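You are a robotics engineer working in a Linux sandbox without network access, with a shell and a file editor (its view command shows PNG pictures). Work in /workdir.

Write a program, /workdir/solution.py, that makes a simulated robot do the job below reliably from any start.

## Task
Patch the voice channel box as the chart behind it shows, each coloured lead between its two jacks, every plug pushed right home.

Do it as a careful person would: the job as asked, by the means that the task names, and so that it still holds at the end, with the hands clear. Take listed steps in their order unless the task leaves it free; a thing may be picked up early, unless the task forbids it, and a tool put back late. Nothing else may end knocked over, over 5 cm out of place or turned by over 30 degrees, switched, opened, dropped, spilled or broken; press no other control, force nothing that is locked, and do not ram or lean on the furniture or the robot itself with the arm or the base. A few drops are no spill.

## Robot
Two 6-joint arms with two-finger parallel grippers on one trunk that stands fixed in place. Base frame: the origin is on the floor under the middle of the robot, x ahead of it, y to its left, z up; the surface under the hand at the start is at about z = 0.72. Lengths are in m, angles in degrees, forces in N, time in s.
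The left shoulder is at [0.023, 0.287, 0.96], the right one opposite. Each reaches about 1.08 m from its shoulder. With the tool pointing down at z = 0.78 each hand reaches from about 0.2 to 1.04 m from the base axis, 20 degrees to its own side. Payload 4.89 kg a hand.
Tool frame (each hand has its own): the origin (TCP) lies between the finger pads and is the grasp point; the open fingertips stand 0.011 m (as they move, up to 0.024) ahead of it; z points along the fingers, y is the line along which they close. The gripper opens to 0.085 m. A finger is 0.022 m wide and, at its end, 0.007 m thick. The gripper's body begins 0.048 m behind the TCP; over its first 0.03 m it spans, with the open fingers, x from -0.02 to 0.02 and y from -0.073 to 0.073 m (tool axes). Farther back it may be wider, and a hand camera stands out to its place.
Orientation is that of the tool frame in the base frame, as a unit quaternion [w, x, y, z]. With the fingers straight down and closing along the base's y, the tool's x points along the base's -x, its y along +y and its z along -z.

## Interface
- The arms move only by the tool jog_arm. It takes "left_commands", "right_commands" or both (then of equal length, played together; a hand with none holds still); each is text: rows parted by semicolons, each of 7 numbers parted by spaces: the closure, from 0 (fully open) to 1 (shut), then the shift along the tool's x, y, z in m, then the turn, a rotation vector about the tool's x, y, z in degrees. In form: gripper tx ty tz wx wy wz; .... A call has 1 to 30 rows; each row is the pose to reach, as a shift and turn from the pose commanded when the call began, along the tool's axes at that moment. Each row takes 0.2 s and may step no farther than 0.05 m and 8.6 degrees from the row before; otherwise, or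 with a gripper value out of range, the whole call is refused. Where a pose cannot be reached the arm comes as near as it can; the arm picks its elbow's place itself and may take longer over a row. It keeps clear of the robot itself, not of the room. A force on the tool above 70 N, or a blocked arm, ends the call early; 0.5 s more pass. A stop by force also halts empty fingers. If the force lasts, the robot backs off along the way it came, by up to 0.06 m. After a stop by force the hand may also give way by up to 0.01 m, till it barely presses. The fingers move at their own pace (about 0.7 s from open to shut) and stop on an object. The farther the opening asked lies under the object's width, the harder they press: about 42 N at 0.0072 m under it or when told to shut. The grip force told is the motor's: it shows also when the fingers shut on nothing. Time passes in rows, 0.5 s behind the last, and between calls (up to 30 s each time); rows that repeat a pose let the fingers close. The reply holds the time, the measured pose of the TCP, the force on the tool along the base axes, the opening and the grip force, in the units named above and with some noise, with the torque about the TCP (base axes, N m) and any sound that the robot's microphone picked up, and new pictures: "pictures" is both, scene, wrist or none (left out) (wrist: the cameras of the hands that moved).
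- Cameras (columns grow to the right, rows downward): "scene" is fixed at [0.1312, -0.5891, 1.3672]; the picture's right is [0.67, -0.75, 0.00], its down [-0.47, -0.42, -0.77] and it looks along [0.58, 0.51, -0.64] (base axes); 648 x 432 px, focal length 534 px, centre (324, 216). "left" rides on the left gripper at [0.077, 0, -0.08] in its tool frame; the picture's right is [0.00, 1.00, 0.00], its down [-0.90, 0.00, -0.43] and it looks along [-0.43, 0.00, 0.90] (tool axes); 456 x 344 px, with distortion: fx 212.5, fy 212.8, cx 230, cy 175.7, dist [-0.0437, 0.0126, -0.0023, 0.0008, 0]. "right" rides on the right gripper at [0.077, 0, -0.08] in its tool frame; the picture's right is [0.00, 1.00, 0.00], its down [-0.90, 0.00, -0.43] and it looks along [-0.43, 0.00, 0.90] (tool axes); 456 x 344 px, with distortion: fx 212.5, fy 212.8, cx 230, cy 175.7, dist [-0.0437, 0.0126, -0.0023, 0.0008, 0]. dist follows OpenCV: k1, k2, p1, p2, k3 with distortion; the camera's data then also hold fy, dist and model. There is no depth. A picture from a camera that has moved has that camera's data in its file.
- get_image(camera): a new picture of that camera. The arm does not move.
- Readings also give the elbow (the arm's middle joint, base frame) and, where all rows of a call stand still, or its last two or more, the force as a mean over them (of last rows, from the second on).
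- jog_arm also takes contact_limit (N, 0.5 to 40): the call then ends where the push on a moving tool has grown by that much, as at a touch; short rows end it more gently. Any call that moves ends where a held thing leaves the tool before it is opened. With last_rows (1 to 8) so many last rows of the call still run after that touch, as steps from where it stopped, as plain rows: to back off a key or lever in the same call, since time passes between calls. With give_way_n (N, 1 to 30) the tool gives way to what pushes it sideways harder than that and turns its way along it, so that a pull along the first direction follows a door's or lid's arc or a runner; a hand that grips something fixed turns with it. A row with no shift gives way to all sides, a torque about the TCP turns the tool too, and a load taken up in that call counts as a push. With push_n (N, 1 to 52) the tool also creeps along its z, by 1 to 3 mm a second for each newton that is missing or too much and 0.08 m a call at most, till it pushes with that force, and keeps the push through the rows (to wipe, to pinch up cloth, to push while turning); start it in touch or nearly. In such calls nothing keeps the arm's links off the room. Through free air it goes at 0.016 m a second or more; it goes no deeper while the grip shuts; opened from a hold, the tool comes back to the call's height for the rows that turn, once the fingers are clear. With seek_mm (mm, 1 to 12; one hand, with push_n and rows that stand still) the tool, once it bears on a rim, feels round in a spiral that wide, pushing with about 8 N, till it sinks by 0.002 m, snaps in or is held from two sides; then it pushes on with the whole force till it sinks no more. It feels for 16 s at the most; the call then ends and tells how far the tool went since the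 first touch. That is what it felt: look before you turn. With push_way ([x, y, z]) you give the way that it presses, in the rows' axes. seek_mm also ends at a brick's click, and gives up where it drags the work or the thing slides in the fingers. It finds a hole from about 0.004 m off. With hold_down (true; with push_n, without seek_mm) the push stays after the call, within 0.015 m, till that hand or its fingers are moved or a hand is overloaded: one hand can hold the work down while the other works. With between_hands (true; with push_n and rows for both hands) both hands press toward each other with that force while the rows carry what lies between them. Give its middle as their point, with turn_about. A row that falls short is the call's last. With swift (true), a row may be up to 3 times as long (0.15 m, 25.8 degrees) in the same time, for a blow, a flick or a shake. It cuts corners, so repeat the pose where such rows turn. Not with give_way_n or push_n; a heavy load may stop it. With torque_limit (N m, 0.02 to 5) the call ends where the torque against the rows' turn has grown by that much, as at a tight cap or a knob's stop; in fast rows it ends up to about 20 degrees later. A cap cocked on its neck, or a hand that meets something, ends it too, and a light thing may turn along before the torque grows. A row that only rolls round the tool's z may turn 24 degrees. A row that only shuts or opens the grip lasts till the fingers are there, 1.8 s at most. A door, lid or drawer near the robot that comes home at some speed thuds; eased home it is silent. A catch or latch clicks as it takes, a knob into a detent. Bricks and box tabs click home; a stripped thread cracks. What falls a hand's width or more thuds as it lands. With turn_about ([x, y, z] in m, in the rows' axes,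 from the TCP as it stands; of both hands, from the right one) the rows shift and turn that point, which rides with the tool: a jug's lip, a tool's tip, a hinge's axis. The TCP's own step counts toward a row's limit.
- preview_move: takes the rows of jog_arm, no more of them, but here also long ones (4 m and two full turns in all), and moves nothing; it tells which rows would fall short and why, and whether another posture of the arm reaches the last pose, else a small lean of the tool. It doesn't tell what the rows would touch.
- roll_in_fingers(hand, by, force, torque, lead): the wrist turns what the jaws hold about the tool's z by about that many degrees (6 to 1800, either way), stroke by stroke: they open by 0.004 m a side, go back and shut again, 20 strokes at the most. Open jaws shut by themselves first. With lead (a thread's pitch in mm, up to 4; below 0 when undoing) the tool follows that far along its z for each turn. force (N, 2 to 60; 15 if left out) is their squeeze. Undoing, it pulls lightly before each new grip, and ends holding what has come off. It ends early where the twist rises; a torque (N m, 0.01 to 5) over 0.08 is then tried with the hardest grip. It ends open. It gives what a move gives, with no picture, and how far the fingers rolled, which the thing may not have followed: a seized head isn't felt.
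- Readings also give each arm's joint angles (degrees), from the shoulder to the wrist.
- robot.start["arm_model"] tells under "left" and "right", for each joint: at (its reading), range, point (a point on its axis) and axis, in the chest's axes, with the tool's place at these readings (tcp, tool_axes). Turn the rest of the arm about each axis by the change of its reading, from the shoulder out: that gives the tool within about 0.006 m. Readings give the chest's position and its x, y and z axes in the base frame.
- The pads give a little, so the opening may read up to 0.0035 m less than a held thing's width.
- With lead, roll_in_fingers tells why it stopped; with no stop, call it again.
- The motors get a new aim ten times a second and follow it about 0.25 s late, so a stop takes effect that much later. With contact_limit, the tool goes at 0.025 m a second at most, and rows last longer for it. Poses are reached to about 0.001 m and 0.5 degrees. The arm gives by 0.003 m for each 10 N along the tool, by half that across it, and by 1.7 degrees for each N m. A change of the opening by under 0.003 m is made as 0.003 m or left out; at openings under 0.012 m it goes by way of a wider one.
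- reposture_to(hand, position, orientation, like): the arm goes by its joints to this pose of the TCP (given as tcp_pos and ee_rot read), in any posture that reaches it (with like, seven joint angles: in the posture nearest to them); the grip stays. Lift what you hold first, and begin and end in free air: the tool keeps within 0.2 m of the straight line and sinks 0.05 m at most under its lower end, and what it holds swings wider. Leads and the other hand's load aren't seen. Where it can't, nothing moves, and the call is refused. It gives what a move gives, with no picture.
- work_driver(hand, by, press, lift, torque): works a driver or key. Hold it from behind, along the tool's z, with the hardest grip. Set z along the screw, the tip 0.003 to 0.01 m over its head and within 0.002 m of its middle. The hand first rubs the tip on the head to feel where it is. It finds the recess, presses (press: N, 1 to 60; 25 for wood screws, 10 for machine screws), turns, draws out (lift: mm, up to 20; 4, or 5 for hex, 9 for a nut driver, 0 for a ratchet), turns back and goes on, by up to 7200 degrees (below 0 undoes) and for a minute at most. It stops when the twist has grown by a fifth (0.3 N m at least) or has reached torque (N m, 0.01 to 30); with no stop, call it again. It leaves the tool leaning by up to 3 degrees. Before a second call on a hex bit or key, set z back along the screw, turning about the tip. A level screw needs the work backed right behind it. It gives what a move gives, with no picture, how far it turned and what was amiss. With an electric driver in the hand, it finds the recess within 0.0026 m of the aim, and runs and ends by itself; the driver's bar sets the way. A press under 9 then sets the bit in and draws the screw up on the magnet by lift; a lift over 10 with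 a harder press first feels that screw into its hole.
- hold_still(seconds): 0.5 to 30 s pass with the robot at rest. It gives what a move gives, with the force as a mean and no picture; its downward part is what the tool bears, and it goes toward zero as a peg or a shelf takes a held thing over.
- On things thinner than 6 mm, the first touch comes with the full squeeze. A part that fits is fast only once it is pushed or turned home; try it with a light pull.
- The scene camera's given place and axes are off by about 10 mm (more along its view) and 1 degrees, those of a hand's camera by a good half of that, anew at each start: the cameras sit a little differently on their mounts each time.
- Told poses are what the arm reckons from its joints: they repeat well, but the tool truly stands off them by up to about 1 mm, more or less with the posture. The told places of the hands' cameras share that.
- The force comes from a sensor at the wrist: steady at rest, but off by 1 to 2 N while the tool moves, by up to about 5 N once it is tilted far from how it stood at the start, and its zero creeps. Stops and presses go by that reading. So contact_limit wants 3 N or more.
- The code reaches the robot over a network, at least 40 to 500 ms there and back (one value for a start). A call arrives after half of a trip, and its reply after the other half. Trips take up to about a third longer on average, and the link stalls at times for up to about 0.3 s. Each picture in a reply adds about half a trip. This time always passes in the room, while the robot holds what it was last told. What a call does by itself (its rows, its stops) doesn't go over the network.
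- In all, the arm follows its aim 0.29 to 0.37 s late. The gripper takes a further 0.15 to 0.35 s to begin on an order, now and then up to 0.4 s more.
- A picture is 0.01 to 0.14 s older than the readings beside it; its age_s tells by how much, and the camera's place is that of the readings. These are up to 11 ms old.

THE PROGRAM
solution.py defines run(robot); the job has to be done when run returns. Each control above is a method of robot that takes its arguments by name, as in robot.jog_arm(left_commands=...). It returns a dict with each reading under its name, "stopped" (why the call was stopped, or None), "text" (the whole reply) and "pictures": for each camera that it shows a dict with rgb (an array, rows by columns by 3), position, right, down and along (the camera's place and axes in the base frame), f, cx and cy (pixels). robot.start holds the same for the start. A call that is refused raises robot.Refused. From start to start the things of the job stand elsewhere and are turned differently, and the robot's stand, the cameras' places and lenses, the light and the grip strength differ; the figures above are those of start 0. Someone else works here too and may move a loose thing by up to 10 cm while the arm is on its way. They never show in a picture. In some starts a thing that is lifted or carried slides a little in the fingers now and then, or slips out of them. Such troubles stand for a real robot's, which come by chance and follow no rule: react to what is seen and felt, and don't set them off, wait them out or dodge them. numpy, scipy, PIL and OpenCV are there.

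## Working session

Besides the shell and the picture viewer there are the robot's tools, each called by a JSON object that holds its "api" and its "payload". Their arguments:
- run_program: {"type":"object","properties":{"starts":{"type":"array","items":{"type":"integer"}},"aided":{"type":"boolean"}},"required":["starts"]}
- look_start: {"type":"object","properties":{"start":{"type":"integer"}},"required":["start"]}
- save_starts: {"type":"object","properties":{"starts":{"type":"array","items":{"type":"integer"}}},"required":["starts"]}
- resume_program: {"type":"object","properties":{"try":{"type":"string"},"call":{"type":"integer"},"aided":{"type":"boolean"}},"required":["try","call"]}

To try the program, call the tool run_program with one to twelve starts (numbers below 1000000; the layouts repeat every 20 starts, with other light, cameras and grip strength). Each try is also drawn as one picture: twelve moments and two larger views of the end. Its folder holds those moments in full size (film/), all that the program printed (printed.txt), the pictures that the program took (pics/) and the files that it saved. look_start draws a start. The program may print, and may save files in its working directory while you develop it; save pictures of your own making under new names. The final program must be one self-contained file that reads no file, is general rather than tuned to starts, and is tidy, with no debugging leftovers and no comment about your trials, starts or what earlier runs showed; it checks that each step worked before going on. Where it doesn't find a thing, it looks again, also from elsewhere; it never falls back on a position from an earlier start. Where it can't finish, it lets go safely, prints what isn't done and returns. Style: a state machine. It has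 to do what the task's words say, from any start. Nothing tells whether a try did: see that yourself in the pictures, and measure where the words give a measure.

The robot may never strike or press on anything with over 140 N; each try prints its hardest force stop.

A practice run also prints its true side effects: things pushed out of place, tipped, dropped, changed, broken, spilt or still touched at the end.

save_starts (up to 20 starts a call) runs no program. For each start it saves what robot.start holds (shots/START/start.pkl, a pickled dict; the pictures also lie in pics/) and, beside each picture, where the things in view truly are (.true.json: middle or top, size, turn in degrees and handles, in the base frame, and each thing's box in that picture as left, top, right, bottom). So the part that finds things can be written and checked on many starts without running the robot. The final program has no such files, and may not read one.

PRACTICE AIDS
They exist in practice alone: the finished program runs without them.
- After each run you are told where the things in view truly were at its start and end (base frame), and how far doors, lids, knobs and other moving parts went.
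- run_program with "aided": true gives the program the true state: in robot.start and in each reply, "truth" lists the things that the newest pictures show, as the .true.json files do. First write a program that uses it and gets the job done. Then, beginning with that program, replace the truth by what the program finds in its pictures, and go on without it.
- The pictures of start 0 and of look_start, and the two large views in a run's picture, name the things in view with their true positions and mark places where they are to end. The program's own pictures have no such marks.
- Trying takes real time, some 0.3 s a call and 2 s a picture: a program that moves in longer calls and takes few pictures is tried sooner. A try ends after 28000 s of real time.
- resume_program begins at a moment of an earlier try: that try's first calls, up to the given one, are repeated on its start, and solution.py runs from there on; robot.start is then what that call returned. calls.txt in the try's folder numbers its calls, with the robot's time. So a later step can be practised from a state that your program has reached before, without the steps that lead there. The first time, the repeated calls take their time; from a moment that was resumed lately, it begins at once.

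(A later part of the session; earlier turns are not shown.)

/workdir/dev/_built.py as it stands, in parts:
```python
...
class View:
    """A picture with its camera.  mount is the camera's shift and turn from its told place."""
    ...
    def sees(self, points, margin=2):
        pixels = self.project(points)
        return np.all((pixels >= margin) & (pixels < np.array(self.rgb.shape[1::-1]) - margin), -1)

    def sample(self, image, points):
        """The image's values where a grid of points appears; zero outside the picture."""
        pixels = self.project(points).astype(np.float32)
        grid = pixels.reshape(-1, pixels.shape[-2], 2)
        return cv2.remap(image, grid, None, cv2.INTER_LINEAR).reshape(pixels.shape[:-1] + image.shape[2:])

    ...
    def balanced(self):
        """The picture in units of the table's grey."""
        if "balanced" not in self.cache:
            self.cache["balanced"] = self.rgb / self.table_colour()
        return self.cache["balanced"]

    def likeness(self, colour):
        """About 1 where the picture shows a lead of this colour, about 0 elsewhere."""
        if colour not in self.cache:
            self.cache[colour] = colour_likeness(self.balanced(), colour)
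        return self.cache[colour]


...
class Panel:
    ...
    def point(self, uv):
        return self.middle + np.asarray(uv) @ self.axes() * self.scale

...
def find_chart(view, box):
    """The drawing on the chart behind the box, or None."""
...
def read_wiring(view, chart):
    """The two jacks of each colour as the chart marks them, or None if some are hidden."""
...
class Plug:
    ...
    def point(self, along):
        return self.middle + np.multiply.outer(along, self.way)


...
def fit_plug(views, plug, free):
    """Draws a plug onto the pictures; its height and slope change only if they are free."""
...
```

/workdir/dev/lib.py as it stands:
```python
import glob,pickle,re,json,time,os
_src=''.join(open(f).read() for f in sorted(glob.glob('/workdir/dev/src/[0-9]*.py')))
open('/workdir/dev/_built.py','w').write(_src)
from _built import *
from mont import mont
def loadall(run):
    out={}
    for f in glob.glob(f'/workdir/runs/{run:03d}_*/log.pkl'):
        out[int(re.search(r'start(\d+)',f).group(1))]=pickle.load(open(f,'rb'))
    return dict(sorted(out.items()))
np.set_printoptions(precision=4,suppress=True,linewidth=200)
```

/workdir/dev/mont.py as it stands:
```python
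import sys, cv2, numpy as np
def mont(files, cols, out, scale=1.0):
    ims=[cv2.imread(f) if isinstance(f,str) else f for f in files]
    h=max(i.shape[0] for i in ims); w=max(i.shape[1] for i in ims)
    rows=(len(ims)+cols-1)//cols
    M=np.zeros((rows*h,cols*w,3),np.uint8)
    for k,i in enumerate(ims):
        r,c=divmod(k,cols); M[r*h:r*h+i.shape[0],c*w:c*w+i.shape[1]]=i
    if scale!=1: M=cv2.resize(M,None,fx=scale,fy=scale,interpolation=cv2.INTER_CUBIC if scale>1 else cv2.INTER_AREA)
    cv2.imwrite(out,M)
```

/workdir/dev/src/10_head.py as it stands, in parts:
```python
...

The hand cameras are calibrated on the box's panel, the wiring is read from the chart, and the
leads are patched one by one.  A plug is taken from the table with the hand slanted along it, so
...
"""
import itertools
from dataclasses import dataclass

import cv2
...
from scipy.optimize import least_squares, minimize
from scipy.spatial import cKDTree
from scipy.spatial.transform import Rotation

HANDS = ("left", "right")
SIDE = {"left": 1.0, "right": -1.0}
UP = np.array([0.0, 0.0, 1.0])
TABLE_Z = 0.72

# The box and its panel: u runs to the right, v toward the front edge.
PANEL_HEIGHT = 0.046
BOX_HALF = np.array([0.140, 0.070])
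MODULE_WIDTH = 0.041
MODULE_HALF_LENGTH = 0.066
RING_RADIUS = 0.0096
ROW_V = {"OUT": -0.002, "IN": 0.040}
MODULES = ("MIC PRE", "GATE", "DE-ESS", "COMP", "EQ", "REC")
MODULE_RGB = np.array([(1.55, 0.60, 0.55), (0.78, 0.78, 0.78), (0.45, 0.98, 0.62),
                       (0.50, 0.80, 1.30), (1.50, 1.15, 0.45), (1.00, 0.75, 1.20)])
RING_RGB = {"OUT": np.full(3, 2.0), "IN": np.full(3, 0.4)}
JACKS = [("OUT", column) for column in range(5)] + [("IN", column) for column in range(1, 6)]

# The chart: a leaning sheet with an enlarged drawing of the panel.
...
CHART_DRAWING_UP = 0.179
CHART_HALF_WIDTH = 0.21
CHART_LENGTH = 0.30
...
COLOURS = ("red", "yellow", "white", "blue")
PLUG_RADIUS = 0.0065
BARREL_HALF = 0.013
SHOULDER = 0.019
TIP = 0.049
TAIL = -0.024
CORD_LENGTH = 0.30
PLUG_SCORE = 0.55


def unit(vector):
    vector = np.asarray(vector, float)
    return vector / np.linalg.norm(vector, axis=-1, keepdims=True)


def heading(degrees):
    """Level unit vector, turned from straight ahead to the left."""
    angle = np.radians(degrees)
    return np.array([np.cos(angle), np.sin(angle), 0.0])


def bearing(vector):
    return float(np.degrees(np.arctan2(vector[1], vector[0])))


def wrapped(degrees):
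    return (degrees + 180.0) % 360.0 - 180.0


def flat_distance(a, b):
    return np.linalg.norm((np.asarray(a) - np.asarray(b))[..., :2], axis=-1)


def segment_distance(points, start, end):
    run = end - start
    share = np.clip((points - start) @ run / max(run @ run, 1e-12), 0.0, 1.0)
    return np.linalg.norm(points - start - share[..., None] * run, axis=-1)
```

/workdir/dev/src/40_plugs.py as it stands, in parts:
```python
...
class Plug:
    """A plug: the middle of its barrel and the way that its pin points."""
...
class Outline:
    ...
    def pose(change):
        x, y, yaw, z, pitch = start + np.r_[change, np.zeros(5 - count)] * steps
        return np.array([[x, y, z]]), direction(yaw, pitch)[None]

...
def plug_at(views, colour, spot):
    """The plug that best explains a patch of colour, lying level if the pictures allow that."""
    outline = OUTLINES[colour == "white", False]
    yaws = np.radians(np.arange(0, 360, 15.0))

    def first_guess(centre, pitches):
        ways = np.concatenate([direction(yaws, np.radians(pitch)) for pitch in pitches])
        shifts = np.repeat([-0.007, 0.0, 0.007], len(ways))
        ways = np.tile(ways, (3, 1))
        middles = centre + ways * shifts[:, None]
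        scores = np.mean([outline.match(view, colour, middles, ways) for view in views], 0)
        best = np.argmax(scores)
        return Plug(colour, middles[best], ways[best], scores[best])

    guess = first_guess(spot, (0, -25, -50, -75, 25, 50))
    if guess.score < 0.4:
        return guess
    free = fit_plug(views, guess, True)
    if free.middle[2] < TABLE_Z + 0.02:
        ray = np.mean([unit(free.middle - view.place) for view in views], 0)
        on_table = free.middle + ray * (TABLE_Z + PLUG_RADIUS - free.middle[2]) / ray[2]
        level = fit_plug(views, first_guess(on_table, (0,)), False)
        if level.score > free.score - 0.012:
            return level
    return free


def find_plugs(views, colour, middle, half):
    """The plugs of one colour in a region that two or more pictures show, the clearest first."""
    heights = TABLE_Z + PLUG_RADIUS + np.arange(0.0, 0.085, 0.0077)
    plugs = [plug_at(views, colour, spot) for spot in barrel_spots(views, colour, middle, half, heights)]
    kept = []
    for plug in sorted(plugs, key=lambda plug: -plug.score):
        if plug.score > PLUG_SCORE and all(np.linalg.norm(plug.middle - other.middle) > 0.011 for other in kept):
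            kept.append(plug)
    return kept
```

View /workdir/dev/z.png

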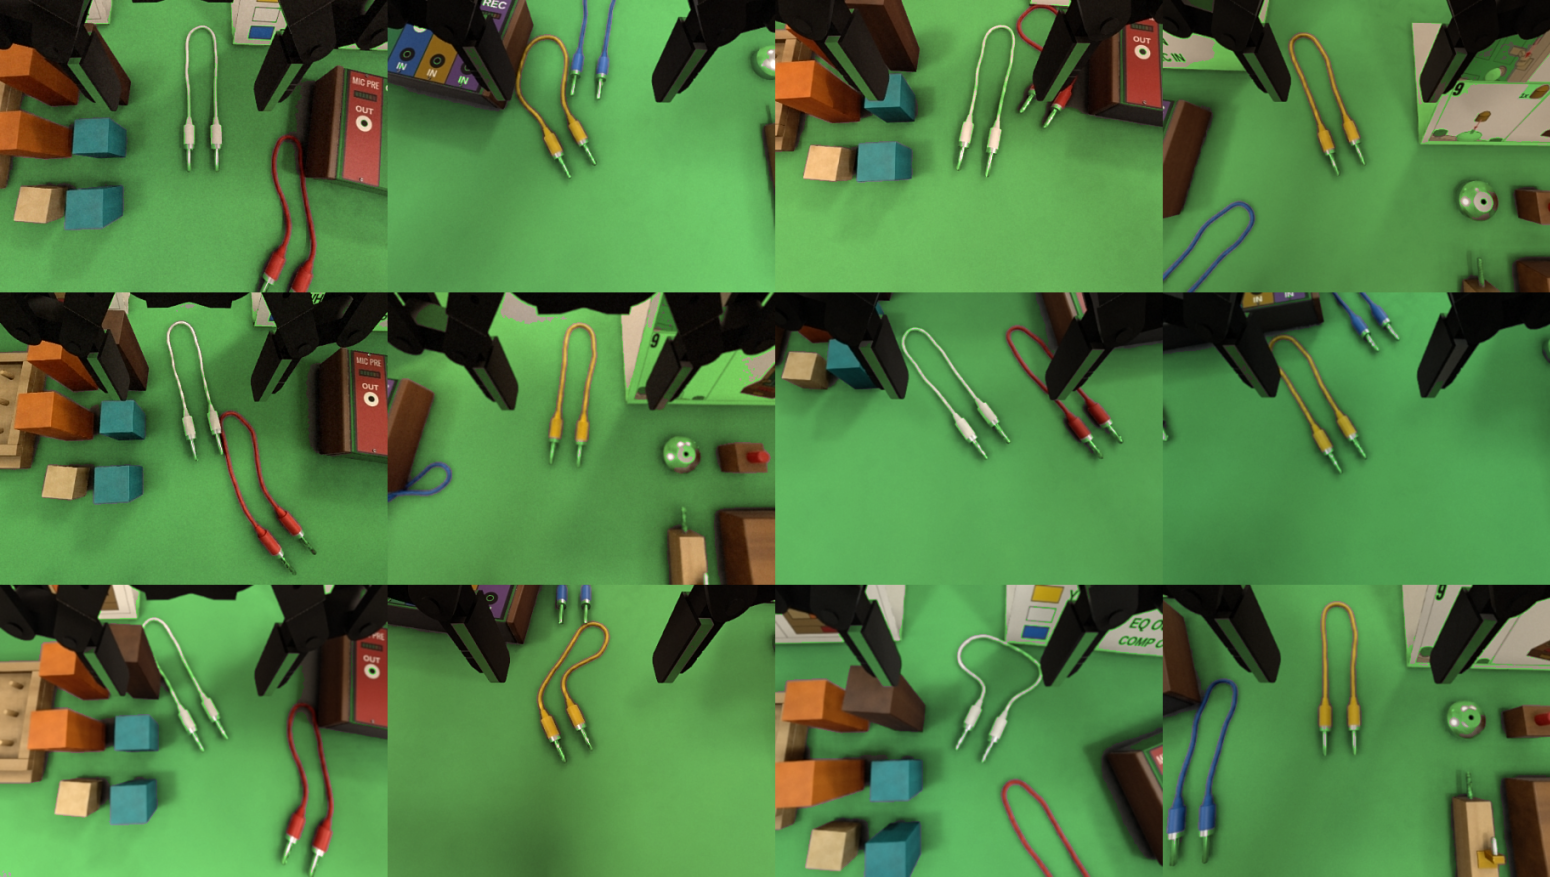

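```bash
cd /workdir/dev; cat > src/50_room.py <<'E'
# ---------------------------------------------------------------- the arms' shape and the room

def tool_axes(yaw, pitch):
    ahead, lean = heading(yaw), np.radians(pitch)
    return np.stack([-ahead * np.cos(lean) - UP * np.sin(lean), heading(yaw + 90),
                     ahead * np.sin(lean) - UP * np.cos(lean)], 1)


@dataclass
class Pose:
    """A place of the TCP.  The hand faces yaw, away from its camera, and leans that way by pitch."""
    place: np.ndarray
    yaw: float
    pitch: float

    def axes(self):
        return tool_axes(self.yaw, self.pitch)

    def shifted(self, shift):
        return Pose(self.place + shift, self.yaw, self.pitch)

    def backed(self, distance):
        return self.shifted(-distance * self.axes()[:, 2])

    def raised_to(self, height):
        return self.shifted(UP * max(height - self.place[2], 0.0))

    def towards(self, other, share):
        return Pose(self.place + share * (other.place - self.place), self.yaw + share * (other.yaw - self.yaw),
                    self.pitch + share * (other.pitch - self.pitch))

    def steps_to(self, other, step, turn):
        return max(np.linalg.norm(other.place - self.place) / step,
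                   np.hypot(other.yaw - self.yaw, other.pitch - self.pitch) / turn)

    def to_tool(self, plug):
        return Plug(plug.colour, (plug.middle - self.place) @ self.axes(), plug.way @ self.axes(), plug.score)

    def to_room(self, held):
        return Plug(held.colour, self.place + self.axes() @ held.middle, self.axes() @ held.way, held.score)


def pose_with(local, place, yaw, pitch):
    """The pose that brings a point of the tool frame to this place."""
    return Pose(place - tool_axes(yaw, pitch) @ local, yaw, pitch)


def camera_pose(target, distance, yaw, tilt):
    """The pose whose camera looks at target, tilted from straight down toward yaw."""
    return pose_with(CAMERA_PLACE + CAMERA_LOOK * distance, target, yaw, tilt - CAMERA_TILT)


def arm_joints(hand, pose):
    """The arm's joints from the wrist to the elbow, and how many degrees the tightest has to spare."""
    side, tool = SIDE[hand], pose.axes()[:, 2]
    shoulder = SHOULDER_PLACE * [1.0, side, 1.0]
    wrist = pose.place - HAND_LENGTH * tool
    turn = bearing(wrist - shoulder) + side * np.degrees(np.arcsin(min(WRIST_OFFSET / flat_distance(wrist, shoulder), 1)))
    ahead, across = heading(turn), heading(turn + 90)
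    link = unit(np.cross(tool, across))
    knuckle = wrist - WRIST_LINK * link
    forearm_end = knuckle + side * WRIST_OFFSET * across
    out, up = (forearm_end - shoulder) @ ahead, forearm_end[2] - shoulder[2]
    bend = np.arccos(np.clip((out ** 2 + up ** 2 - UPPER_ARM ** 2 - FOREARM ** 2) / (2 * UPPER_ARM * FOREARM), -1, 1))
    lift = np.arctan2(out, up) - np.arctan2(FOREARM * np.sin(bend), UPPER_ARM + FOREARM * np.cos(bend))
    elbow = shoulder + UPPER_ARM * (ahead * np.sin(lift) + UP * np.cos(lift))
    facing = -pose.axes()[:, 0]
    roll = np.degrees(np.arctan2(np.cross(facing, link) @ tool, facing @ link))
    roll = pose.yaw - turn + wrapped(roll - pose.yaw + turn)
    spare = min(np.degrees(bend) - 20, 160 - np.degrees(bend), 170 - abs(roll), 90 - abs(np.degrees(lift)))
    return np.array([wrist, knuckle, forearm_end, elbow]), spare


def hand_balls(opening):
    """Balls (x, y, z, radius) that fill the gripper and its camera, in the tool frame."""
    half = opening / 2
    finger = [(0.006, half + 0.003, z, 0.005) for z in (0.018, 0.009, 0.0, -0.009)]
    finger += [(0.008, half + 0.005, -0.020, 0.012), (0.006, half + 0.017, -0.033, 0.015),
               (0.004, 0.036 + 0.45 * half, -0.050, 0.017), (0.002, 0.043 + 0.3 * half, -0.068, 0.019)]
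    balls = [(x * a, y * b, z, radius) for x, y, z, radius in finger for a in (-1, 1) for b in (-1, 1)]
    balls += [(0.0, y, -0.072, 0.024) for y in (-0.018, 0.018)]
    balls += [(0.0, 0.0, z, 0.042) for z in (-0.11, -0.14, -0.17, -0.20)]
    return np.array(balls + [(0.077, 0.0, -0.09, 0.03), (0.05, 0.0, -0.115, 0.025)])


def arm_balls(hand, pose, opening):
    """Balls that fill an arm, as centres and radii, and the degrees that its joints have to spare."""
    joints, spare = arm_joints(hand, pose)
    links = np.concatenate([np.linspace(a, b, 4) for a, b in zip(joints, joints[1:])])
    balls = hand_balls(opening)
    return (np.r_[pose.place + balls[:, :3] @ pose.axes().T, links],
            np.r_[balls[:, 3], np.full(len(links), 0.062)], spare)


def block_distance(local, half):
    outside = np.abs(local) - half
    return np.linalg.norm(np.maximum(outside, 0), axis=-1) + np.minimum(outside.max(-1), 0)


class Room:
    """What is known of the table: the box, the chart, the seated plugs and where the top is bare."""
    STEP = 0.004
    CELLS = np.stack(np.meshgrid(np.arange(0.33, 1.0, STEP), np.arange(-0.66, 0.66, STEP), [TABLE_Z],
                                 indexing="ij"), -1)[:, :, 0]

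    def __init__(self):
        self.box = None
        self.chart = None
        self.seated = {}
        self.covered = np.zeros(self.CELLS.shape[:2], bool)
        self.to_clutter = np.ones(self.covered.shape)
        self.to_anything = np.ones(self.covered.shape)

    def map_table(self, views, colour=None):
        """Takes over what the pictures show of the table; a lead of this colour counts as gone."""
        seen, bare = np.zeros((2,) + self.covered.shape, bool)
        for view in views:
            rgb = view.sample(cv2.GaussianBlur(view.balanced(), (0, 0), 0.8), self.CELLS)
            top = rgb.max(-1)
            clear = ndimage.binary_erosion(view.sees(self.CELLS) & (top > 0.3), iterations=2)
            seen |= clear
            bare |= clear & (top - rgb.min(-1) < 0.12 * top + 0.05) & (top > 0.42) & (top < 1.35)
            if colour is not None:
                own = view.sample(view.likeness(colour), self.CELLS) > 0.4
                bare |= ndimage.binary_dilation(own & ~ndimage.binary_opening(own, iterations=3), iterations=2)
        self.covered[seen] = ~bare[seen]
        solid = ndimage.binary_opening(self.covered, np.ones((7, 7))) & ~self.in_lane(self.CELLS, 0.0)
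        self.to_clutter = ndimage.distance_transform_edt(~solid, self.STEP) if solid.any() else np.ones(solid.shape)
        self.to_anything = ndimage.distance_transform_edt(~self.covered, self.STEP)

    def on_map(self, field, points):
        cells = (points[..., :2] - self.CELLS[0, 0, :2]) / self.STEP
        return ndimage.map_coordinates(field, np.moveaxis(cells, -1, 0), order=1, mode="nearest")

    def in_lane(self, points, margin):
        """Whether points lie in the strip of table that leads up to the chart."""
        return np.abs(points[..., 1] - (self.chart or self.box).middle[1]) < CHART_HALF_WIDTH + margin

    def to_box(self, points, swell=0.0):
        """Distance from the box; swell widens it and raises its top."""
        local = (points - self.box.middle + UP * PANEL_HEIGHT) @ np.r_[self.box.axes(), [UP]].T
        return block_distance(local, np.r_[BOX_HALF + swell / 3, PANEL_HEIGHT + swell])

    def to_chart(self, points):
        across, down = self.chart.axes()
        face = np.cross(down, across)
        centre = self.chart.middle + down * (CHART_DRAWING_UP - CHART_LENGTH / 2) - face * 0.03
        return block_distance((points - centre) @ np.array([across, down, face]).T,
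                              np.array([CHART_HALF_WIDTH, CHART_LENGTH / 2, 0.03]))

    def distance(self, points, passing):
        """Distance from all that stands on the table; a passing hand keeps off the patched cords too."""
        gaps = [np.hypot(self.on_map(self.to_clutter, points), np.maximum(points[:, 2] - TABLE_Z - CLUTTER_HEIGHT, 0))]
        if self.box is not None:
            gaps.append(self.to_box(points, 0.11 if passing and self.seated else 0.0))
        if self.chart is not None:
            gaps.append(self.to_chart(points))
        for jack in self.seated:
            foot = self.box.jack(jack)
            gaps.append(segment_distance(points, foot, foot + UP * (SHOULDER + BARREL_HALF)) - PLUG_RADIUS)
            gaps.append(segment_distance(points, foot, foot + UP * 0.06) - 0.002)
        return np.min(gaps, 0)

    def clearance(self, hand, pose, opening, passing=False, other=None):
        """How far an arm at this pose stays off the room and the other arm; -1 if it cannot get there."""
        centres, radii, spare = arm_balls(hand, pose, opening)
        if spare < 0:
            return -1.0
        gaps = self.distance(centres, passing) - radii
        gaps = np.where(radii > 0.018, np.minimum(gaps, centres[:, 2] - TABLE_Z - radii), gaps)
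        if other is not None:
            other_centres, other_radii, _ = arm_balls(other.hand, other.pose, other.opening)
            gaps = np.minimum(gaps, (cdist(centres, other_centres) - other_radii).min(1) - radii)
        return float(gaps.min())


E
cat > src/60_arm.py <<'E'
# ---------------------------------------------------------------- moving an arm

class Arm:
    """One arm with its latest readings and its camera's mount."""

    def __init__(self, robot, hand):
        self.robot = robot
        self.hand = hand
        self.mount = np.zeros(6)
        self.closure = 0.0
        self.pose = Pose(np.zeros(3), 0.0, 0.0)
        self.take(robot.start)

    def take(self, reply):
        w, x, y, z = reply[f"{self.hand}_ee_rot"]
        self.axes = Rotation.from_quat([x, y, z, w]).as_matrix()
        yaw = self.pose.yaw + wrapped(bearing(self.axes[:, 1]) - 90 - self.pose.yaw)
        pitch = np.degrees(np.arctan2(-self.axes[2, 0], -self.axes[2, 2]))
        self.pose = Pose(np.array(reply[f"{self.hand}_tcp_pos"], float), yaw, pitch)
        self.opening = reply[f"{self.hand}_opening"]
        self.stopped = reply["stopped"]
        self.heard = str(reply.get("heard", ""))

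    def row(self, pose):
        turn = Rotation.from_matrix(self.axes.T @ pose.axes()).as_rotvec(degrees=True)
        return np.r_[self.closure, (pose.place - self.pose.place) @ self.axes, turn]

    def jog(self, rows, **options):
        text = ";".join(" ".join(f"{value:.5f}" for value in row) for row in rows)
        self.take(self.robot.jog_arm(**{f"{self.hand}_commands": text}, **options))

    def stand(self, count, **options):
        self.jog([np.r_[self.closure, np.zeros(6)]] * count, **options)

    def move(self, goal, step=0.03, turn=5.0, **options):
        """Goes straight to a pose, gently at both ends; tells whether it got there."""
        for _ in range(12):
            count = int(np.ceil(self.pose.steps_to(goal, step, turn) + 1e-6))
            part = min(count, 28)
            end = self.pose.towards(goal, part / count)
            shares = np.arange(1, part + 1) / part
            if "contact_limit" not in options:
                shares = shares ** 2 * (3 - 2 * shares)
            self.jog([self.row(self.pose.towards(end, share)) for share in np.r_[shares, 1, 1]], **options)
            if self.stopped or self.pose.steps_to(end, 0.006, 3.0) > 1:
                return False
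            if part == count:
                return True
        return False

    def feel(self, goal, limit, step=0.005):
        """Goes slowly to a pose, but no farther than a push of limit newtons."""
        return self.move(goal, step=step, turn=3.0, contact_limit=limit)

    def grip(self, opening):
        self.closure = float(np.clip(1 - opening / FULL_OPENING, 0.0, 1.0))
        self.stand(3)

    def holds_plug(self):
        return self.closure == 1.0 and abs(self.opening - 2 * PLUG_RADIUS) < 0.0018

    def view(self):
        return View(self.robot.get_image(camera=self.hand)["pictures"][self.hand], self.mount)


E
python3 - <<'E'
import re
s=open('src/10_head.py').read()
s=s.replace("from scipy.spatial import cKDTree\n","from scipy.spatial.distance import cdist\n")
s=s.replace('''TABLE_Z = 0.72
''','''TABLE_Z = 0.72
CLUTTER_HEIGHT = 0.11

# The left arm (the right one is its mirror image) and the hand, in the tool frame.
SHOULDER_PLACE = np.array([0.06, 0.42, 0.96])
UPPER_ARM, FOREARM = 0.425, 0.392
WRIST_OFFSET, WRIST_LINK, HAND_LENGTH = 0.1333, 0.0997, 0.242
CAMERA_PLACE = np.array([0.077, 0.0, -0.08])
CAMERA_LOOK = np.array([-0.43, 0.0, 0.903])
CAMERA_TILT = 25.5
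PAD_HALF_WIDTH = 0.011
PAD_END = 0.0235
FULL_OPENING = 0.085
GRASP_OPENING = 0.025
''')
s=s.replace("PLUG_SCORE = 0.55\n","")
open('src/10_head.py','w').write(s)
s=open('src/40_plugs.py').read()
s=s.replace("def find_plugs(views, colour, middle, half):","def find_plugs(views, colour, middle, half, least):").replace("PLUG_SCORE","least").replace("free.score - 0.012","free.score - 0.025")
open('src/40_plugs.py','w').write(s)
E
grep -n "heard" ../runs/004*/printed.txt | head -5; grep -n "stop" ../runs/004*/printed.txt | head; cat ../runs/004*/calls.txt | head -5; cat > t5.py <<'E'
from lib import *
D=loadall(5)
st,log=D[0]
for t,r in log[:40:3]:
    for h in HANDS:
        if h+'_tcp_pos' in r:
            class R: start=r
            a=Arm(R,h); j,sp=arm_joints(h,a.pose)
            print(h,np.round([a.pose.yaw,a.pose.pitch],1),j[3]-r[h+'_elbow'],round(sp,1),r[h+'_joint angles'])
print(log[3][1]['text'])
E
python3 t5.py
```

```text
2:[2] left t=27.1 [0.6991 0.115  0.824 ] err 12.5mm 0.52deg F [-1.0, 1.8, -2.3] open 0.0133 29.5 q [20.7, 42.8, 0.0, 108.5, 193.3, 107.9, 19.6] stopped in row 6 (left hand): the force on the tool changed by as much as was asked (hand on the other arm); the commanded pose now lies on the row's line, as far along as the tool got
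7:[5] left t=31.0 [0.6999 0.1148 0.8236] err 12.1mm 0.29deg F [-1.6, 0.6, -1.5] open 0.0133 30.7 q [20.9, 42.8, 0.0, 108.0, 192.2, 108.7, 20.1] stopped in row 7 (left hand): the force on the tool changed by as much as was asked (hand on the other arm); the commanded pose now lies on the row's line, as far along as the tool got
12:[8] left t=34.7 [0.7    0.1161 0.8252] err 13.7mm 0.46deg F [-0.4, -1.1, -1.3] open 0.0133 29.4 q [20.9, 42.7, 0.0, 108.1, 192.4, 108.8, 19.7] stopped in row 6 (left hand): the force on the tool changed by as much as was asked (hand on the other arm); the commanded pose now lies on the row's line, as far along as the tool got
17:[11] left t=38.3 [0.6991 0.1176 0.8261] err 14.6mm 0.11deg F [0.6, -0.1, -0.9] open 0.0133 29.7 q [20.6, 42.4, 0.0, 108.5, 192.6, 108.4, 19.9] stopped in row 5 (left hand): the force on the tool changed by as much as was asked; the commanded pose now lies on the row's line, as far along as the tool got
22:[14] left t=42.0 [0.6995 0.1143 0.8233] err 11.8mm 0.41deg F [-0.4, 1.0, -1.4] open 0.0133 29.8 q [20.8, 42.8, 0.0, 108.2, 192.8, 108.1, 19.6] stopped in row 6 (left hand): the force on the tool changed by as much as was asked (hand on the other arm); the commanded pose now lies on the row's line, as far along as the tool got
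27:[17] left t=45.7 [0.6988 0.1126 0.8255] err 14.0mm 0.16deg F [-0.4, 0.7, -0.9] open 0.0133 30.5 q [21.0, 42.6, 0.0, 108.1, 192.2, 108.4, 20.2] stopped in row 5 (left hand): the force on the tool changed by as much as was asked (hand on the other arm); the commanded pose now lies on the row's line, as far along as the tool got
32:[20] left t=49.3 [0.6992 0.1107 0.8264] err 14.9mm 0.11deg F [-0.6, 1.5, -0.1] open 0.0133 29.4 q [21.2, 42.6, 0.0, 107.9, 191.9, 108.6, 20.0] stopped in row 5 (left hand): the force on the tool changed by as much as was asked (hand on the other arm); the commanded pose now lies on the row's line, as far along as the tool got
37:[23] left t=52.9 [0.7012 0.1142 0.8247] err 13.2mm 0.43deg F [-0.2, 0.5, -1.4] open 0.0133 29.5 q [21.0, 42.8, 0.0, 107.7, 192.0, 108.9, 20.1] stopped in row 5 (left hand): the force on the tool changed by as much as was asked (hand on the other arm); the commanded pose now lies on the row's line, as far along as the tool got
42:[26] left t=56.7 [0.7006 0.1144 0.8244] err 12.9mm 0.53deg F [-0.2, -0.4, -1.4] open 0.0133 29.9 q [20.9, 43.0, 0.0, 108.1, 193.1, 108.6, 19.6] stopped in row 6 (left hand): the force on the tool changed by as much as was asked; the commanded pose now lies on the row's line, as far along as the tool got
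47:[29] left t=60.3 [0.7027 0.1148 0.8259] err 14.4mm 0.49deg F [-0.2, 0.2, -1.4] open 0.0133 30.3 q [20.7, 42.7, 0.0, 107.7, 191.9, 108.3, 20.3] stopped in row 5 (left hand): the force on the tool changed by as much as was asked; the commanded pose now lies on the row's line, as far along as the tool got
1 2.3 s jog_arm
2 5.2 s jog_arm
3 7.5 s jog_arm
4 8.6 s jog_arm
5 11.0 s jog_arm
left [-0.1  0.2] [-0.0024  0.0073 -0.0001] 41.6 [-23.4, -25.1, 0.0, 118.4, 93.4, 89.8, -23.5]
right [-0.   0.1] [-0.0008 -0.0071  0.0003] 55.5 [-10.9, -4.9, 0.0, 104.6, 99.7, 90.2, -10.9]
left [ 0. -0.] [-0.003   0.0073 -0.0002] 41.7 [-23.2, -24.9, 0.0, 118.3, 93.4, 90.0, -23.2]
right [-13.  -20.9] [ 0.0017 -0.0062 -0.0004] 49.8 [10.2, 40.1, 0.0, 71.3, 92.1, 81.9, 21.8]
left [ 0. -0.] [-0.003   0.0073 -0.0002] 41.7 [-23.2, -24.8, 0.0, 118.3, 93.4, 90.0, -23.2]
right [-13.1  24.6] [ 0.003  -0.0065  0.0001] 43.4 [23.8, 21.2, 0.0, 116.7, 158.0, 104.5, 34.4]
left [ 0. -0.] [-0.0031  0.007  -0.0003] 41.7 [-23.2, -24.9, 0.0, 118.3, 93.4, 90.0, -23.3]
right [0.  9.5] [-0.0015 -0.0063 -0.0003] 31.2 [-12.9, 10.6, 0.0, 128.8, 148.7, 87.9, -12.7]
left [ 0. -0.] [-0.002   0.007  -0.0003] 41.7 [-23.2, -24.9, 0.0, 118.3, 93.4, 90.0, -23.3]
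right [0.  0.3] [-0.0028 -0.0077  0.0007] 41.4 [-23.5, -25.2, 0.0, 118.6, 93.6, 89.7, -23.6]
left [-12.9 -20.2] [ 0.0047  0.005  -0.0067] -20.0 [31.0, 76.1, 0.0, 2.0, 58.8, 83.6, 17.0]
right [0.  0.2] [-0.0022 -0.0071  0.0001] 41.5 [-23.4, -25.1, 0.0, 118.5, 93.5, 89.8, -23.4]
left [-13.2  24.7] [0.0049 0.0051 0.0001] 54.7 [39.3, 35.2, 0.0, 93.6, 151.3, 100.4, 24.0]
right [0.  0.2] [-0.003  -0.0074  0.0002] 41.6 [-23.4, -25.1, 0.0, 118.5, 93.5, 89.8, -23.4]
left [-0.1  9.5] [ 0.0036  0.0055 -0.0007] 37.6 [28.8, 14.9, 0.0, 122.6, 146.0, 94.4, 28.4]
right [0.  0.2] [-0.0032 -0.0074  0.0002] 41.5 [-23.4, -25.1, 0.0, 118.5, 93.5, 89.8, -23.4]
clock: 10.5
left_tcp_pos: [0.3999, 0.4198, 1.0801]
left_ee_rot: [0.0, 0.0, 1.0, 0.0]
left_force: [-0.2, 0.1, 0.3]
left_torque: [-0.01, 0.01, -0.01]
left_opening: 0.0853
left_gripper_force: 0.1
left_joint angles: [-23.2, -24.9, 0.0, 118.3, 93.4, 90.0, -23.2]
left_elbow: [-0.1011, 0.3429, 1.346]
right_tcp_pos: [0.674, -0.1387, 0.8835]
right_ee_rot: [-0.18, 0.111, 0.977, 0.021]
right_force: [-0.4, 0.3, 0.7]
right_torque: [-0.07, -0.04, 0.0]
right_opening: 0.0853
right_gripper_force: 0.0
right_joint angles: [10.2, 40.1, 0.0, 71.3, 92.1, 81.9, 21.8]
right_elbow: [0.3281, -0.3649, 1.2851]
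right joints allow a turn about the tool's z of: [150.0, -190.0]
chest position: [-0.0001, -0.0001, 0.9602]
chest axes: [[1.0, -0.0001, 0.0], [0.0001, 1.0, 0.0], [0.0, 0.0, 1.0]]
```

```bash
cd /workdir/dev; cat > src/70_plans.py <<'E'
# ---------------------------------------------------------------- planning

@dataclass
class Grasp:
    """A way to take a plug; a direct one lets it go on into a jack."""
    hand: str
    plug: Plug
    pose: Pose
    direct: bool
    merit: float

    def lookout(self):
        return self.pose.backed(0.06).shifted(UP * 0.02)


def own_yaw(hand, yaw):
    """The yaw among its full turns that lies in the range of this arm's wrist."""
    return wrapped(yaw + 30 * SIDE[hand]) - 30 * SIDE[hand]


def grasp_pose(plug, yaw, pitch):
    """The pose whose pads reach well under the plug's axis and end short of its shoulder."""
    along = plug.way @ tool_axes(yaw, pitch)
    along = along * np.sign(along[0])
    low_side = -1.0 if along[2] > -1e-6 else 1.0
    corner = np.array([low_side * PAD_HALF_WIDTH, 0.0, PAD_END])
    middle = (corner - 0.005 * np.array([-along[2], 0.0, along[0]])
              - low_side * along * max(2 * PAD_HALF_WIDTH * along[0] - BARREL_HALF, 0.002))
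    return pose_with(middle, plug.middle, yaw, pitch)


def grasps(room, plug, hands, direct):
    """The ways to take a plug that the arms can reach."""
    tail, rise = bearing(-plug.way), np.degrees(np.arcsin(plug.way[2]))
    if direct:
        options = [(tail, -slant - rise, abs(slant - 45) / 100) for slant in (45, 40, 35, 31)]
    else:
        options = [(tail + flip, pitch, abs(pitch) / 100 + flip / 2000)
                   for flip in (0, 180) for pitch in (0, -15, 15, -30, 30)]
    for hand, (yaw, pitch, cost) in itertools.product(hands, options):
        grasp = Grasp(hand, plug, grasp_pose(plug, own_yaw(hand, yaw), pitch), direct, 0.0)
        gap = min(room.clearance(hand, pose, GRASP_OPENING) for pose in (grasp.pose, grasp.lookout()))
        wrist = grasp.pose.backed(HAND_LENGTH).place
        tall_things_near = wrist[0] > room.box.middle[0] - 0.1 and not room.in_lane(wrist, 0.04)
        if gap > (0.008 if direct else -0.5) and not (tall_things_near and abs(pitch) > 20):
            grasp.merit = (direct + 30 * min(gap, 0.025) - cost + 0.1 * SIDE[hand] * np.tanh(wrist[1] / 0.15)
                           - 0.2 * abs(plug.middle[1] - room.box.middle[1]) + 2 * min(gap, 0) * 30)
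            yield grasp


def best_grasp(room, plugs, hands):
    found = [grasp for plug in plugs for direct in (True, False) for grasp in grasps(room, plug, hands, direct)]
    return max(found, key=lambda grasp: grasp.merit, default=None)


def upright_pose(held, place, yaw):
    """The pose that holds a plug pin down with its shoulder at this place."""
    return pose_with(held.point(SHOULDER), place, yaw, np.degrees(np.arctan2(held.way[0], held.way[2])))


def seated_pose(room, hand, held, jack):
    """The pose with the plug home in its jack, the hand turned to keep off the other plugs."""
    def merit(turn):
        pose = upright_pose(held, room.box.jack(jack), room.box.yaw + turn)
        way_in = [pose.shifted(UP * LIFT_OVER_JACK - heading(pose.yaw) * back) for back in (0.0, 0.02, 0.04)]
        gap = min(room.clearance(hand, at, RELEASE_OPENING) for at in [pose, pose.backed(0.02)] + way_in)
        return min(gap, 0.004) - abs(turn) * 2e-5, pose

    return max(map(merit, range(-45, 46, 5)), key=lambda option: option[0])[1]


def resting_place(room, colour, jacks):
    """Where a plug is best laid: on bare table in front of the first jack, with room for a direct grasp."""
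    anchor, second = (room.box.jack(jack) for jack in jacks)
    standing = np.array([second] + [room.box.jack(jack) for jack in room.seated if jack != jacks[0]])

    def merit(turn):
        way = heading(room.box.yaw + 180 + turn)
        plug = Plug(colour, anchor + way * TETHER + UP * (TABLE_Z + PLUG_RADIUS - anchor[2]), way)
        free = room.on_map(room.to_anything, plug.point(np.linspace(-0.05, TIP, 8))).min()
        off_jacks = segment_distance(standing, anchor, anchor + way * TETHER).min()
        direct = max((grasp.merit for grasp in grasps(room, plug, HANDS, True)), default=0.0)
        return 20 * min(free, 0.04) + 10 * min(off_jacks, 0.045) + direct - abs(turn) / 200, plug

    return max(map(merit, range(-60, 61, 6)), key=lambda option: option[0])[1]


def route(room, arm, goal, other):
    """The lowest way over the table that keeps an arm clear, as a list of poses."""
    def gap(pose):
        return room.clearance(arm.hand, pose, arm.opening, True, other)

    enough = min(0.03, gap(arm.pose), gap(goal)) - 0.002
    options = []
    for height in (0.0, 0.90, 0.96, 1.02, 1.08):
        poses = [arm.pose, arm.pose.raised_to(height), goal.raised_to(height), goal]
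        least = min(gap(a.towards(b, share)) for a, b in zip(poses, poses[1:])
                    for share in np.linspace(0, 1, 2 + int(a.steps_to(b, 0.03, 10))))
        options.append((least, [b for a, b in zip(poses, poses[1:]) if a.steps_to(b, 0.001, 0.2) > 1]))
        if least >= enough:
            break
    return max(options, key=lambda option: option[0])[1]


def patching_order(wiring):
    """The colours in an order that leaves the way to each OUT jack free of a plug in front of it."""
    def blocked(order):
        return sum(wiring[early][1][1] == wiring[late][0][1] for early, late in itertools.combinations(order, 2))

    from_the_right = sorted(wiring, key=lambda colour: -sum(column for _, column in wiring[colour]))
    return list(min(itertools.permutations(from_the_right), key=blocked))


E
cat > src/80_job.py <<'E'
# ---------------------------------------------------------------- the job

class Job:
    """The state machine: each state is a method that does one step and returns the next state."""

    def __init__(self, robot):
        self.arms = {hand: Arm(robot, hand) for hand in HANDS}
        self.room = Room()
        self.wiring = {}
        self.last_seen = {}
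        self.tries = Counter()
        self.colour = self.jack = self.grasp = self.arm = self.held = None

    # ------------------------------------------------------------ helpers

    def other(self, arm):
        return self.arms[HANDS[arm.hand == HANDS[0]]]

    def arm_near(self, place):
        return self.arms["left" if place[1] > 0 else "right"]

    def tethered(self):
        return self.colour in self.room.seated.values()

    def travel(self, arm, goal):
        return all(arm.move(pose) for pose in route(self.room, arm, goal, self.other(arm)))

    def park(self, arm):
        goal = Pose(PARKING_PLACE * [1.0, SIDE[arm.hand], 1.0], 0.0, 0.0)
        return arm.pose.steps_to(goal, 0.01, 3.0) < 1 or self.travel(arm, goal)

    def look(self, arm, target, distance, yaw, tilt):
        """A picture of target from about this distance, or from farther where the hand needs more room."""
        self.park(self.other(arm))
        arm.closure = 0.0
        poses = [camera_pose(target, distance + farther, yaw, tilt + steeper)
                 for farther in (0.0, 0.03, 0.06, 0.10, 0.14) for steeper in (0, 10, 20)]
        gaps = [min(self.room.clearance(arm.hand, pose, FULL_OPENING, True), 0.015) for pose in poses]
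        if max(gaps) > 0:
            self.travel(arm, poses[int(np.argmax(gaps))])
        return arm.view()

    def look_twice(self, arm, target, distance, yaw=0.0):
        yaw -= 15 * SIDE[arm.hand]
        target = target + heading(yaw) * 0.1 * distance
        return [self.look(arm, target, distance, yaw, tilt) for tilt in (5, 33)]

    def loose_plugs(self, views, middle, half, least):
        plugs = find_plugs(views, self.colour, middle, half, least)
        seated = [self.room.box.jack(jack) + UP * SHOULDER for jack in self.room.seated]
        return [plug for plug in plugs if self.room.to_box(plug.point(np.array([0.0, SHOULDER]))).min() > 0.003
                and all(np.linalg.norm(plug.middle - place) > 0.02 for place in seated)]

    def search(self):
        """The loose plugs of the lead in work, sought first where they were last seen."""
        middle = self.room.box.middle
        places = [np.array([middle[0] + x, middle[1] + y, TABLE_Z])
                  for x, y in ((-0.05, 0.24), (-0.05, -0.24), (-0.18, 0.0), (0.05, 0.0))]
        if self.colour in self.last_seen:
            places.insert(0, self.last_seen[self.colour])
        yaw = (0, 35, -35)[self.tries["search", self.colour] % 3]
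        for place in places:
            views = self.look_twice(self.arm_near(place), place, 0.38, yaw)
            self.room.map_table(views, self.colour)
            for rough in self.loose_plugs(views, place, (0.24, 0.28), 0.6)[:3]:
                views = self.look_twice(self.arm_near(rough.middle), rough.middle, 0.23, yaw)
                plugs = self.loose_plugs(views, rough.middle, (0.09, 0.09), 0.8)
                if plugs:
                    self.last_seen[self.colour] = plugs[0].middle
                    return plugs
        return []

    # ------------------------------------------------------------ states

    def find_box(self):
        for hand, (y, tilt) in itertools.product(HANDS[::-1], ((0.0, 25), (0.12, 35), (-0.12, 15))):
            arm = self.arms[hand]
            self.room.box = find_box(self.look(arm, np.array([0.72, y, TABLE_Z]), 0.44, 0.0, tilt))
            if self.room.box is not None:
                return self.read_chart
        return self.finish

    def read_chart(self):
        box = self.room.box
        for hand, (yaw, tilt) in itertools.product(HANDS[::-1], ((0, 65), (20, 70), (-20, 60))):
            view = self.look(self.arms[hand], box.middle + [0.22, 0.0, 0.13], 0.42, yaw, tilt)
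            chart = find_chart(view, box)
            self.room.chart = chart or self.room.chart
            wiring = chart and read_wiring(view, chart)
            if wiring:
                self.wiring = {colour: wiring[colour] for colour in patching_order(wiring)}
                return self.calibrate
        return self.finish

    def calibrate(self):
        for hand in HANDS[::-1]:
            arm, box = self.arms[hand], self.room.box
            views, panels, result = [], [], None
            for yaw, tilt in ((0, 8), (35, 25), (0, 50), (-35, 25), (20, 40), (-20, 40), (0, 20)):
                view = self.look(arm, box.middle, 0.23, box.yaw + yaw, tilt)
                panel = find_box(view)
                if panel is not None:
                    views.append(view)
                    panels.append(panel)
                result = calibrate(views, panels) if len(views) >= 4 else None
                if result is not None:
                    break
            if result is None:
                return self.retry("calibrate", 3, self.find_box)
            arm.mount, self.room.box = result
            self.survey(arm)
        return self.choose

    def survey(self, arm):
        place = self.room.box.middle + [-0.06, 0.26 * SIDE[arm.hand], -PANEL_HEIGHT]
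        views = self.look_twice(arm, place, 0.42)
        self.room.map_table(views)
        for self.colour in COLOURS:
            plugs = self.loose_plugs(views, place, (0.24, 0.28), 0.75)
            if plugs:
                self.last_seen[self.colour] = plugs[0].middle

    def retry(self, what, most, state):
        self.tries[what] += 1
        return state if self.tries[what] <= most else self.finish

    def choose(self):
        for colour, jacks in self.wiring.items():
            for jack in jacks:
                if jack not in self.room.seated and self.tries[colour] < MOST_TRIES:
                    self.colour, self.jack = colour, jack
                    self.tries[colour] += 1
                    return self.locate
        return self.finish

    def locate(self):
        plugs = self.search()
        self.grasp = best_grasp(self.room, plugs, HANDS)
        if self.grasp is None:
            self.tries["search", self.colour] += 1
            return self.choose
        self.arm = self.arms[self.grasp.hand]
        return self.take

    def take(self):
        arm, grasp = self.arm, self.grasp
        self.park(self.other(arm))
        arm.closure = 0.0
        if not self.travel(arm, grasp.lookout().shifted(UP * 0.06)) or not arm.feel(grasp.lookout(), 6):
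            return self.withdraw
        plug = fit_plug([arm.view()], grasp.plug, False)
        if plug.score < 0.7 or np.linalg.norm(plug.middle - grasp.plug.middle) > 0.005:
            return self.withdraw
        pose = grasp_pose(plug, grasp.pose.yaw + wrapped(bearing(plug.way) - bearing(grasp.plug.way)), grasp.pose.pitch)
        arm.grip(GRASP_OPENING)
        if not arm.feel(pose.shifted(UP * 0.02), 6):
            return self.withdraw
        arm.feel(pose.shifted(-UP * 0.003), 4, 0.002)
        short = arm.pose.place[2] - pose.place[2]
        if short > 0.003:
            return self.withdraw
        arm.move(pose.shifted(UP * max(short + 0.0012, 0.0)))
        arm.grip(0.0)
        self.held = arm.pose.to_tool(plug)
        self.held.middle[1] = 0.0
        if not arm.holds_plug():
            arm.grip(GRASP_OPENING)
            return self.withdraw
        arm.view()
        if not arm.feel(arm.pose.shifted(UP * 0.06), 8) or not arm.holds_plug():
            return self.let_go
        return self.carry if grasp.direct else self.stage

    def withdraw(self):
        self.arm.move(self.arm.pose.backed(0.03).shifted(UP * 0.06))
        return self.choose

    def let_go(self):
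        self.last_seen[self.colour] = self.arm.pose.place * [1, 1, 0] + UP * TABLE_Z
        self.arm.grip(GRASP_OPENING)
        return self.withdraw

    def lay_other_end(self, goal, landing):
        """Lifts the lead clear of the table and lowers it till its other plug touches down at landing."""
        arm = self.arm
        here = arm.pose.place
        hang = Pose(np.r_[here[:2], HANG_HEIGHT], goal.yaw, goal.pitch)
        over = Pose(np.r_[landing[:2] - heading(goal.yaw)[:2] * 0.05, HANG_HEIGHT], goal.yaw, goal.pitch)
        if not (arm.feel(arm.pose.raised_to(0.95), 8) and arm.move(hang, 0.015) and arm.move(over, 0.012)):
            return False
        arm.stand(10)
        return arm.move(over.shifted(UP * (TABLE_Z + 0.26 - HANG_HEIGHT)), 0.015)

    def stage(self):
        arm, held = self.arm, self.held
        rest = resting_place(self.room, self.colour, self.wiring[self.colour])
        yaw = own_yaw(arm.hand, bearing(-rest.way * np.sign(held.way[0])))
        pitch = -np.degrees(np.arctan(held.way[2] / held.way[0]))
        goal = pose_with(held.middle, rest.middle, yaw, pitch)
        if not self.tethered():
            aside = np.sign(np.cross(rest.way, arm.pose.place - rest.middle)[2]) * np.cross(UP, rest.way)
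            if not self.lay_other_end(goal, rest.point(-0.04) + aside * 0.14):
                return self.let_go
        if not (arm.move(goal.shifted(UP * 0.07), 0.015) and arm.holds_plug()):
            return self.let_go
        arm.feel(goal.shifted(-UP * 0.002), 4)
        return self.let_go

    def carry(self):
        arm, box = self.arm, self.room.box
        seat = seated_pose(self.room, arm.hand, self.held, self.jack)
        show = seat.shifted(UP * 0.05 - heading(seat.yaw) * (0.13 - ROW_V[self.jack[0]]))
        if not self.tethered():
            rest = resting_place(self.room, self.colour, self.wiring[self.colour])
            self.last_seen[self.colour] = rest.middle
            if not self.lay_other_end(seat, rest.point(0.02)):
                return self.let_go
        if not (arm.move(show, 0.015) and arm.holds_plug()):
            return self.let_go
        return self.measure

    def measure(self):
        arm, helper = self.arm, self.other(self.arm)
        plug = arm.pose.to_room(self.held)
        poses = [camera_pose(plug.middle + UP * 0.04, distance, arm.pose.yaw + SIDE[arm.hand] * turn, tilt)
                 for distance in (0.18, 0.21, 0.24, 0.28) for turn in (90, 105, 75) for tilt in (65, 55)]
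        gaps = [min(self.room.clearance(helper.hand, pose, FULL_OPENING, False, arm), 0.02) for pose in poses]
        helper.closure = 0.0
        self.travel(helper, poses[int(np.argmax(gaps))])
        helper.view()
        arm.view()
        self.park(helper)
        return self.insert

    def insert(self):
        arm = self.arm
        seat = seated_pose(self.room, arm.hand, self.held, self.jack)
        over = seat.shifted(UP * LIFT_OVER_JACK)
        if not (arm.feel(over.shifted(-heading(seat.yaw) * 0.09), 10) and arm.feel(over, 10) and arm.move(over)):
            return self.let_go
        arm.view()
        arm.feel(seat.shifted(-UP * 0.015), 27, 0.002)
        if "snap" not in arm.heard:
            arm.move(over)
            return self.finish
        self.room.seated[self.jack] = self.colour
        return self.release

    def release(self):
        arm = self.arm
        arm.grip(RELEASE_OPENING)
        arm.feel(arm.pose.backed(0.04), 8)
        arm.feel(arm.pose.shifted(UP * 0.03 - heading(arm.pose.yaw) * 0.06), 8)
        arm.view()
        arm.feel(arm.pose.shifted(UP * 0.06 - heading(arm.pose.yaw) * 0.02), 8)
        return self.choose

    def finish(self):
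        for arm in self.arms.values():
            self.park(arm)
        return None

    def run(self):
        state = self.find_box
        while state is not None:
            state = state()


def run(robot):
    Job(robot).run()
E
python3 - <<'E'
s=open('src/10_head.py').read()
s=s.replace("import itertools\n","import itertools\nfrom collections import Counter\n")
s=s.replace("GRASP_OPENING = 0.025\n","GRASP_OPENING = 0.025\nRELEASE_OPENING = 0.021\nPARKING_PLACE = np.array([0.40, 0.42, 1.08])\n")
s=s.replace("CORD_LENGTH = 0.30\n","""
TETHER = 0.23
HANG_HEIGHT = 1.14
LIFT_OVER_JACK = TIP - SHOULDER + 0.008
MOST_TRIES = 6
""")
open('src/10_head.py','w').write(s)
E
cat > devtail.py <<'E'


# ======== development wrapper
import pickle, time, traceback, os
np.set_printoptions(precision=4, suppress=True, linewidth=200)
DEV = dict(scene=False, stop_after=None)
class Rec:
    def __init__(s, robot):
        s.r = robot; s.start = robot.start; s.Refused = robot.Refused; s.log = []; s.clock = 0; s.n = 0; s.tag = ''; s.notes = open('notes.txt', 'w'); s.job = None
    def say(s, *a):
        print(f'[{s.n} {s.clock:.0f}s]', *a, file=s.notes, flush=True)
    def jog_arm(s, **k):
        rep = s.r.jog_arm(**k); s.n += 1; s.clock = rep['clock']
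        h = 'left' if 'left_commands' in k else 'right'
        s.log.append((s.n, s.tag, h, {a: b for a, b in rep.items() if a != 'text'}))
        if rep['stopped'] or rep.get('heard'):
            s.say('  !', s.tag, h, rep[h + '_tcp_pos'], 'F', rep[h + '_force'], 'open', rep[h + '_opening'], 'lim', k.get('contact_limit'), rep.get('heard', ''), (rep['stopped'] or '').replace('the force on the tool changed by as much as was asked', 'contact').split('; the commanded')[0])
        return rep
    def get_image(s, **k):
        rep = s.r.get_image(**k); s.n += 1
        j = s.job
        s.log.append((s.n, s.tag, k['camera'], {**{a: b for a, b in rep.items() if a != 'text'}, 'ctx': dict(
            colour=j.colour, jack=j.jack, holder=j.arm and j.arm.hand, held=j.held and (j.held.middle.copy(), j.held.way.copy()), seated=dict(j.room.seated),
            box=j.room.box and (j.room.box.middle, j.room.box.yaw), chart=j.room.chart and (j.room.chart.middle, j.room.chart.yaw),
            arms={h: (a.pose.place, a.pose.yaw, a.pose.pitch, a.mount, a.opening) for h, a in j.arms.items()})}))
        return rep
    def __getattr__(s, name):
        return getattr(s.r, name)
def _wrap(name, rec, fmt):
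    f = globals()[name]
    def g(*a, **k):
        r = f(*a, **k); rec.say('   ', name, fmt(r, *a)); return r
    globals()[name] = g
def _pl(p): return f'({p.middle[0]:.3f},{p.middle[1]:.3f},{p.middle[2]:.3f} b{bearing(p.way):.0f} e{np.degrees(np.arcsin(p.way[2])):.0f} s{p.score:.2f})'
def run(robot):
    rec = Rec(robot); job = Job(rec); rec.job = job
    _wrap('best_grasp', rec, lambda g, room, plugs, *a: ' '.join(map(_pl, plugs)) + ' -> ' + (g and f'{g.hand} {_pl(g.plug)} pitch {g.pose.pitch:.0f} yaw {g.pose.yaw:.0f} direct {g.direct} merit {g.merit:.2f}' or 'None'))
    _wrap('resting_place', rec, lambda p, *a: _pl(p))
    _wrap('find_plugs', rec, lambda r, v, c, *a: c + ' ' + ' '.join(map(_pl, r)))
    globals().get('dev_setup', lambda *a: None)(rec, job)
    counts = Counter()
    try:
        state = globals().get('dev_first', lambda j: j.find_box)(job)
        while state is not None:
            rec.tag = state.__name__; counts[rec.tag] += 1
            rec.say(rec.tag, job.colour, job.jack)
            state = state()
            if DEV['stop_after'] and counts[DEV['stop_after'][0]] >= DEV['stop_after'][1]: break
    except Exception:
        traceback.print_exc(file=rec.notes); print(traceback.format_exc()[-600:])
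    finally:
        rec.notes.close()
        print('seated', len(job.room.seated), 't', round(rec.clock), {k: v for k, v in counts.items() if k in ('take', 'stage', 'withdraw', 'insert', 'unplug', 'measure')})
        for e in rec.log:
            for p in e[3].get('pictures', {}).values(): p.pop('rgb', None) if DEV.get('light') else None
        pickle.dump((robot.start, rec.log), open('log.pkl', 'wb'))
E
cat > build.sh <<'E'
#!/bin/bash
# build.sh [extra file]: development build; build.sh final: the clean program
cd /workdir/dev
if [ "$1" = final ]; then cat src/[0-9]*.py > ../solution.py; else cat src/[0-9]*.py devtail.py $1 > ../solution.py; fi
python3 -c "import ast;ast.parse(open('/workdir/solution.py').read())" && wc -l ../solution.py
E
chmod +x build.sh
cat > x1.py <<'E'
def dev_setup(rec, job):
    old = Arm.move
    def move(self, *a, **k):
        r = old(self, *a, **k)
        if rec.tag in ('carry', 'stage', 'insert', 'release'): rec.get_image(camera='scene')
        return r
    Arm.move = move
E
./build.sh x1.py; python3 -c "
from lib import *
print(patching_order({'red':[('OUT',0),('IN',2)],'yellow':[('OUT',2),('IN',4)],'white':[('OUT',4),('IN',3)],'blue':[('OUT',3),('IN',5)]}))"
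```

```text
1206 ../solution.py
['blue', 'white', 'yellow', 'red']
```

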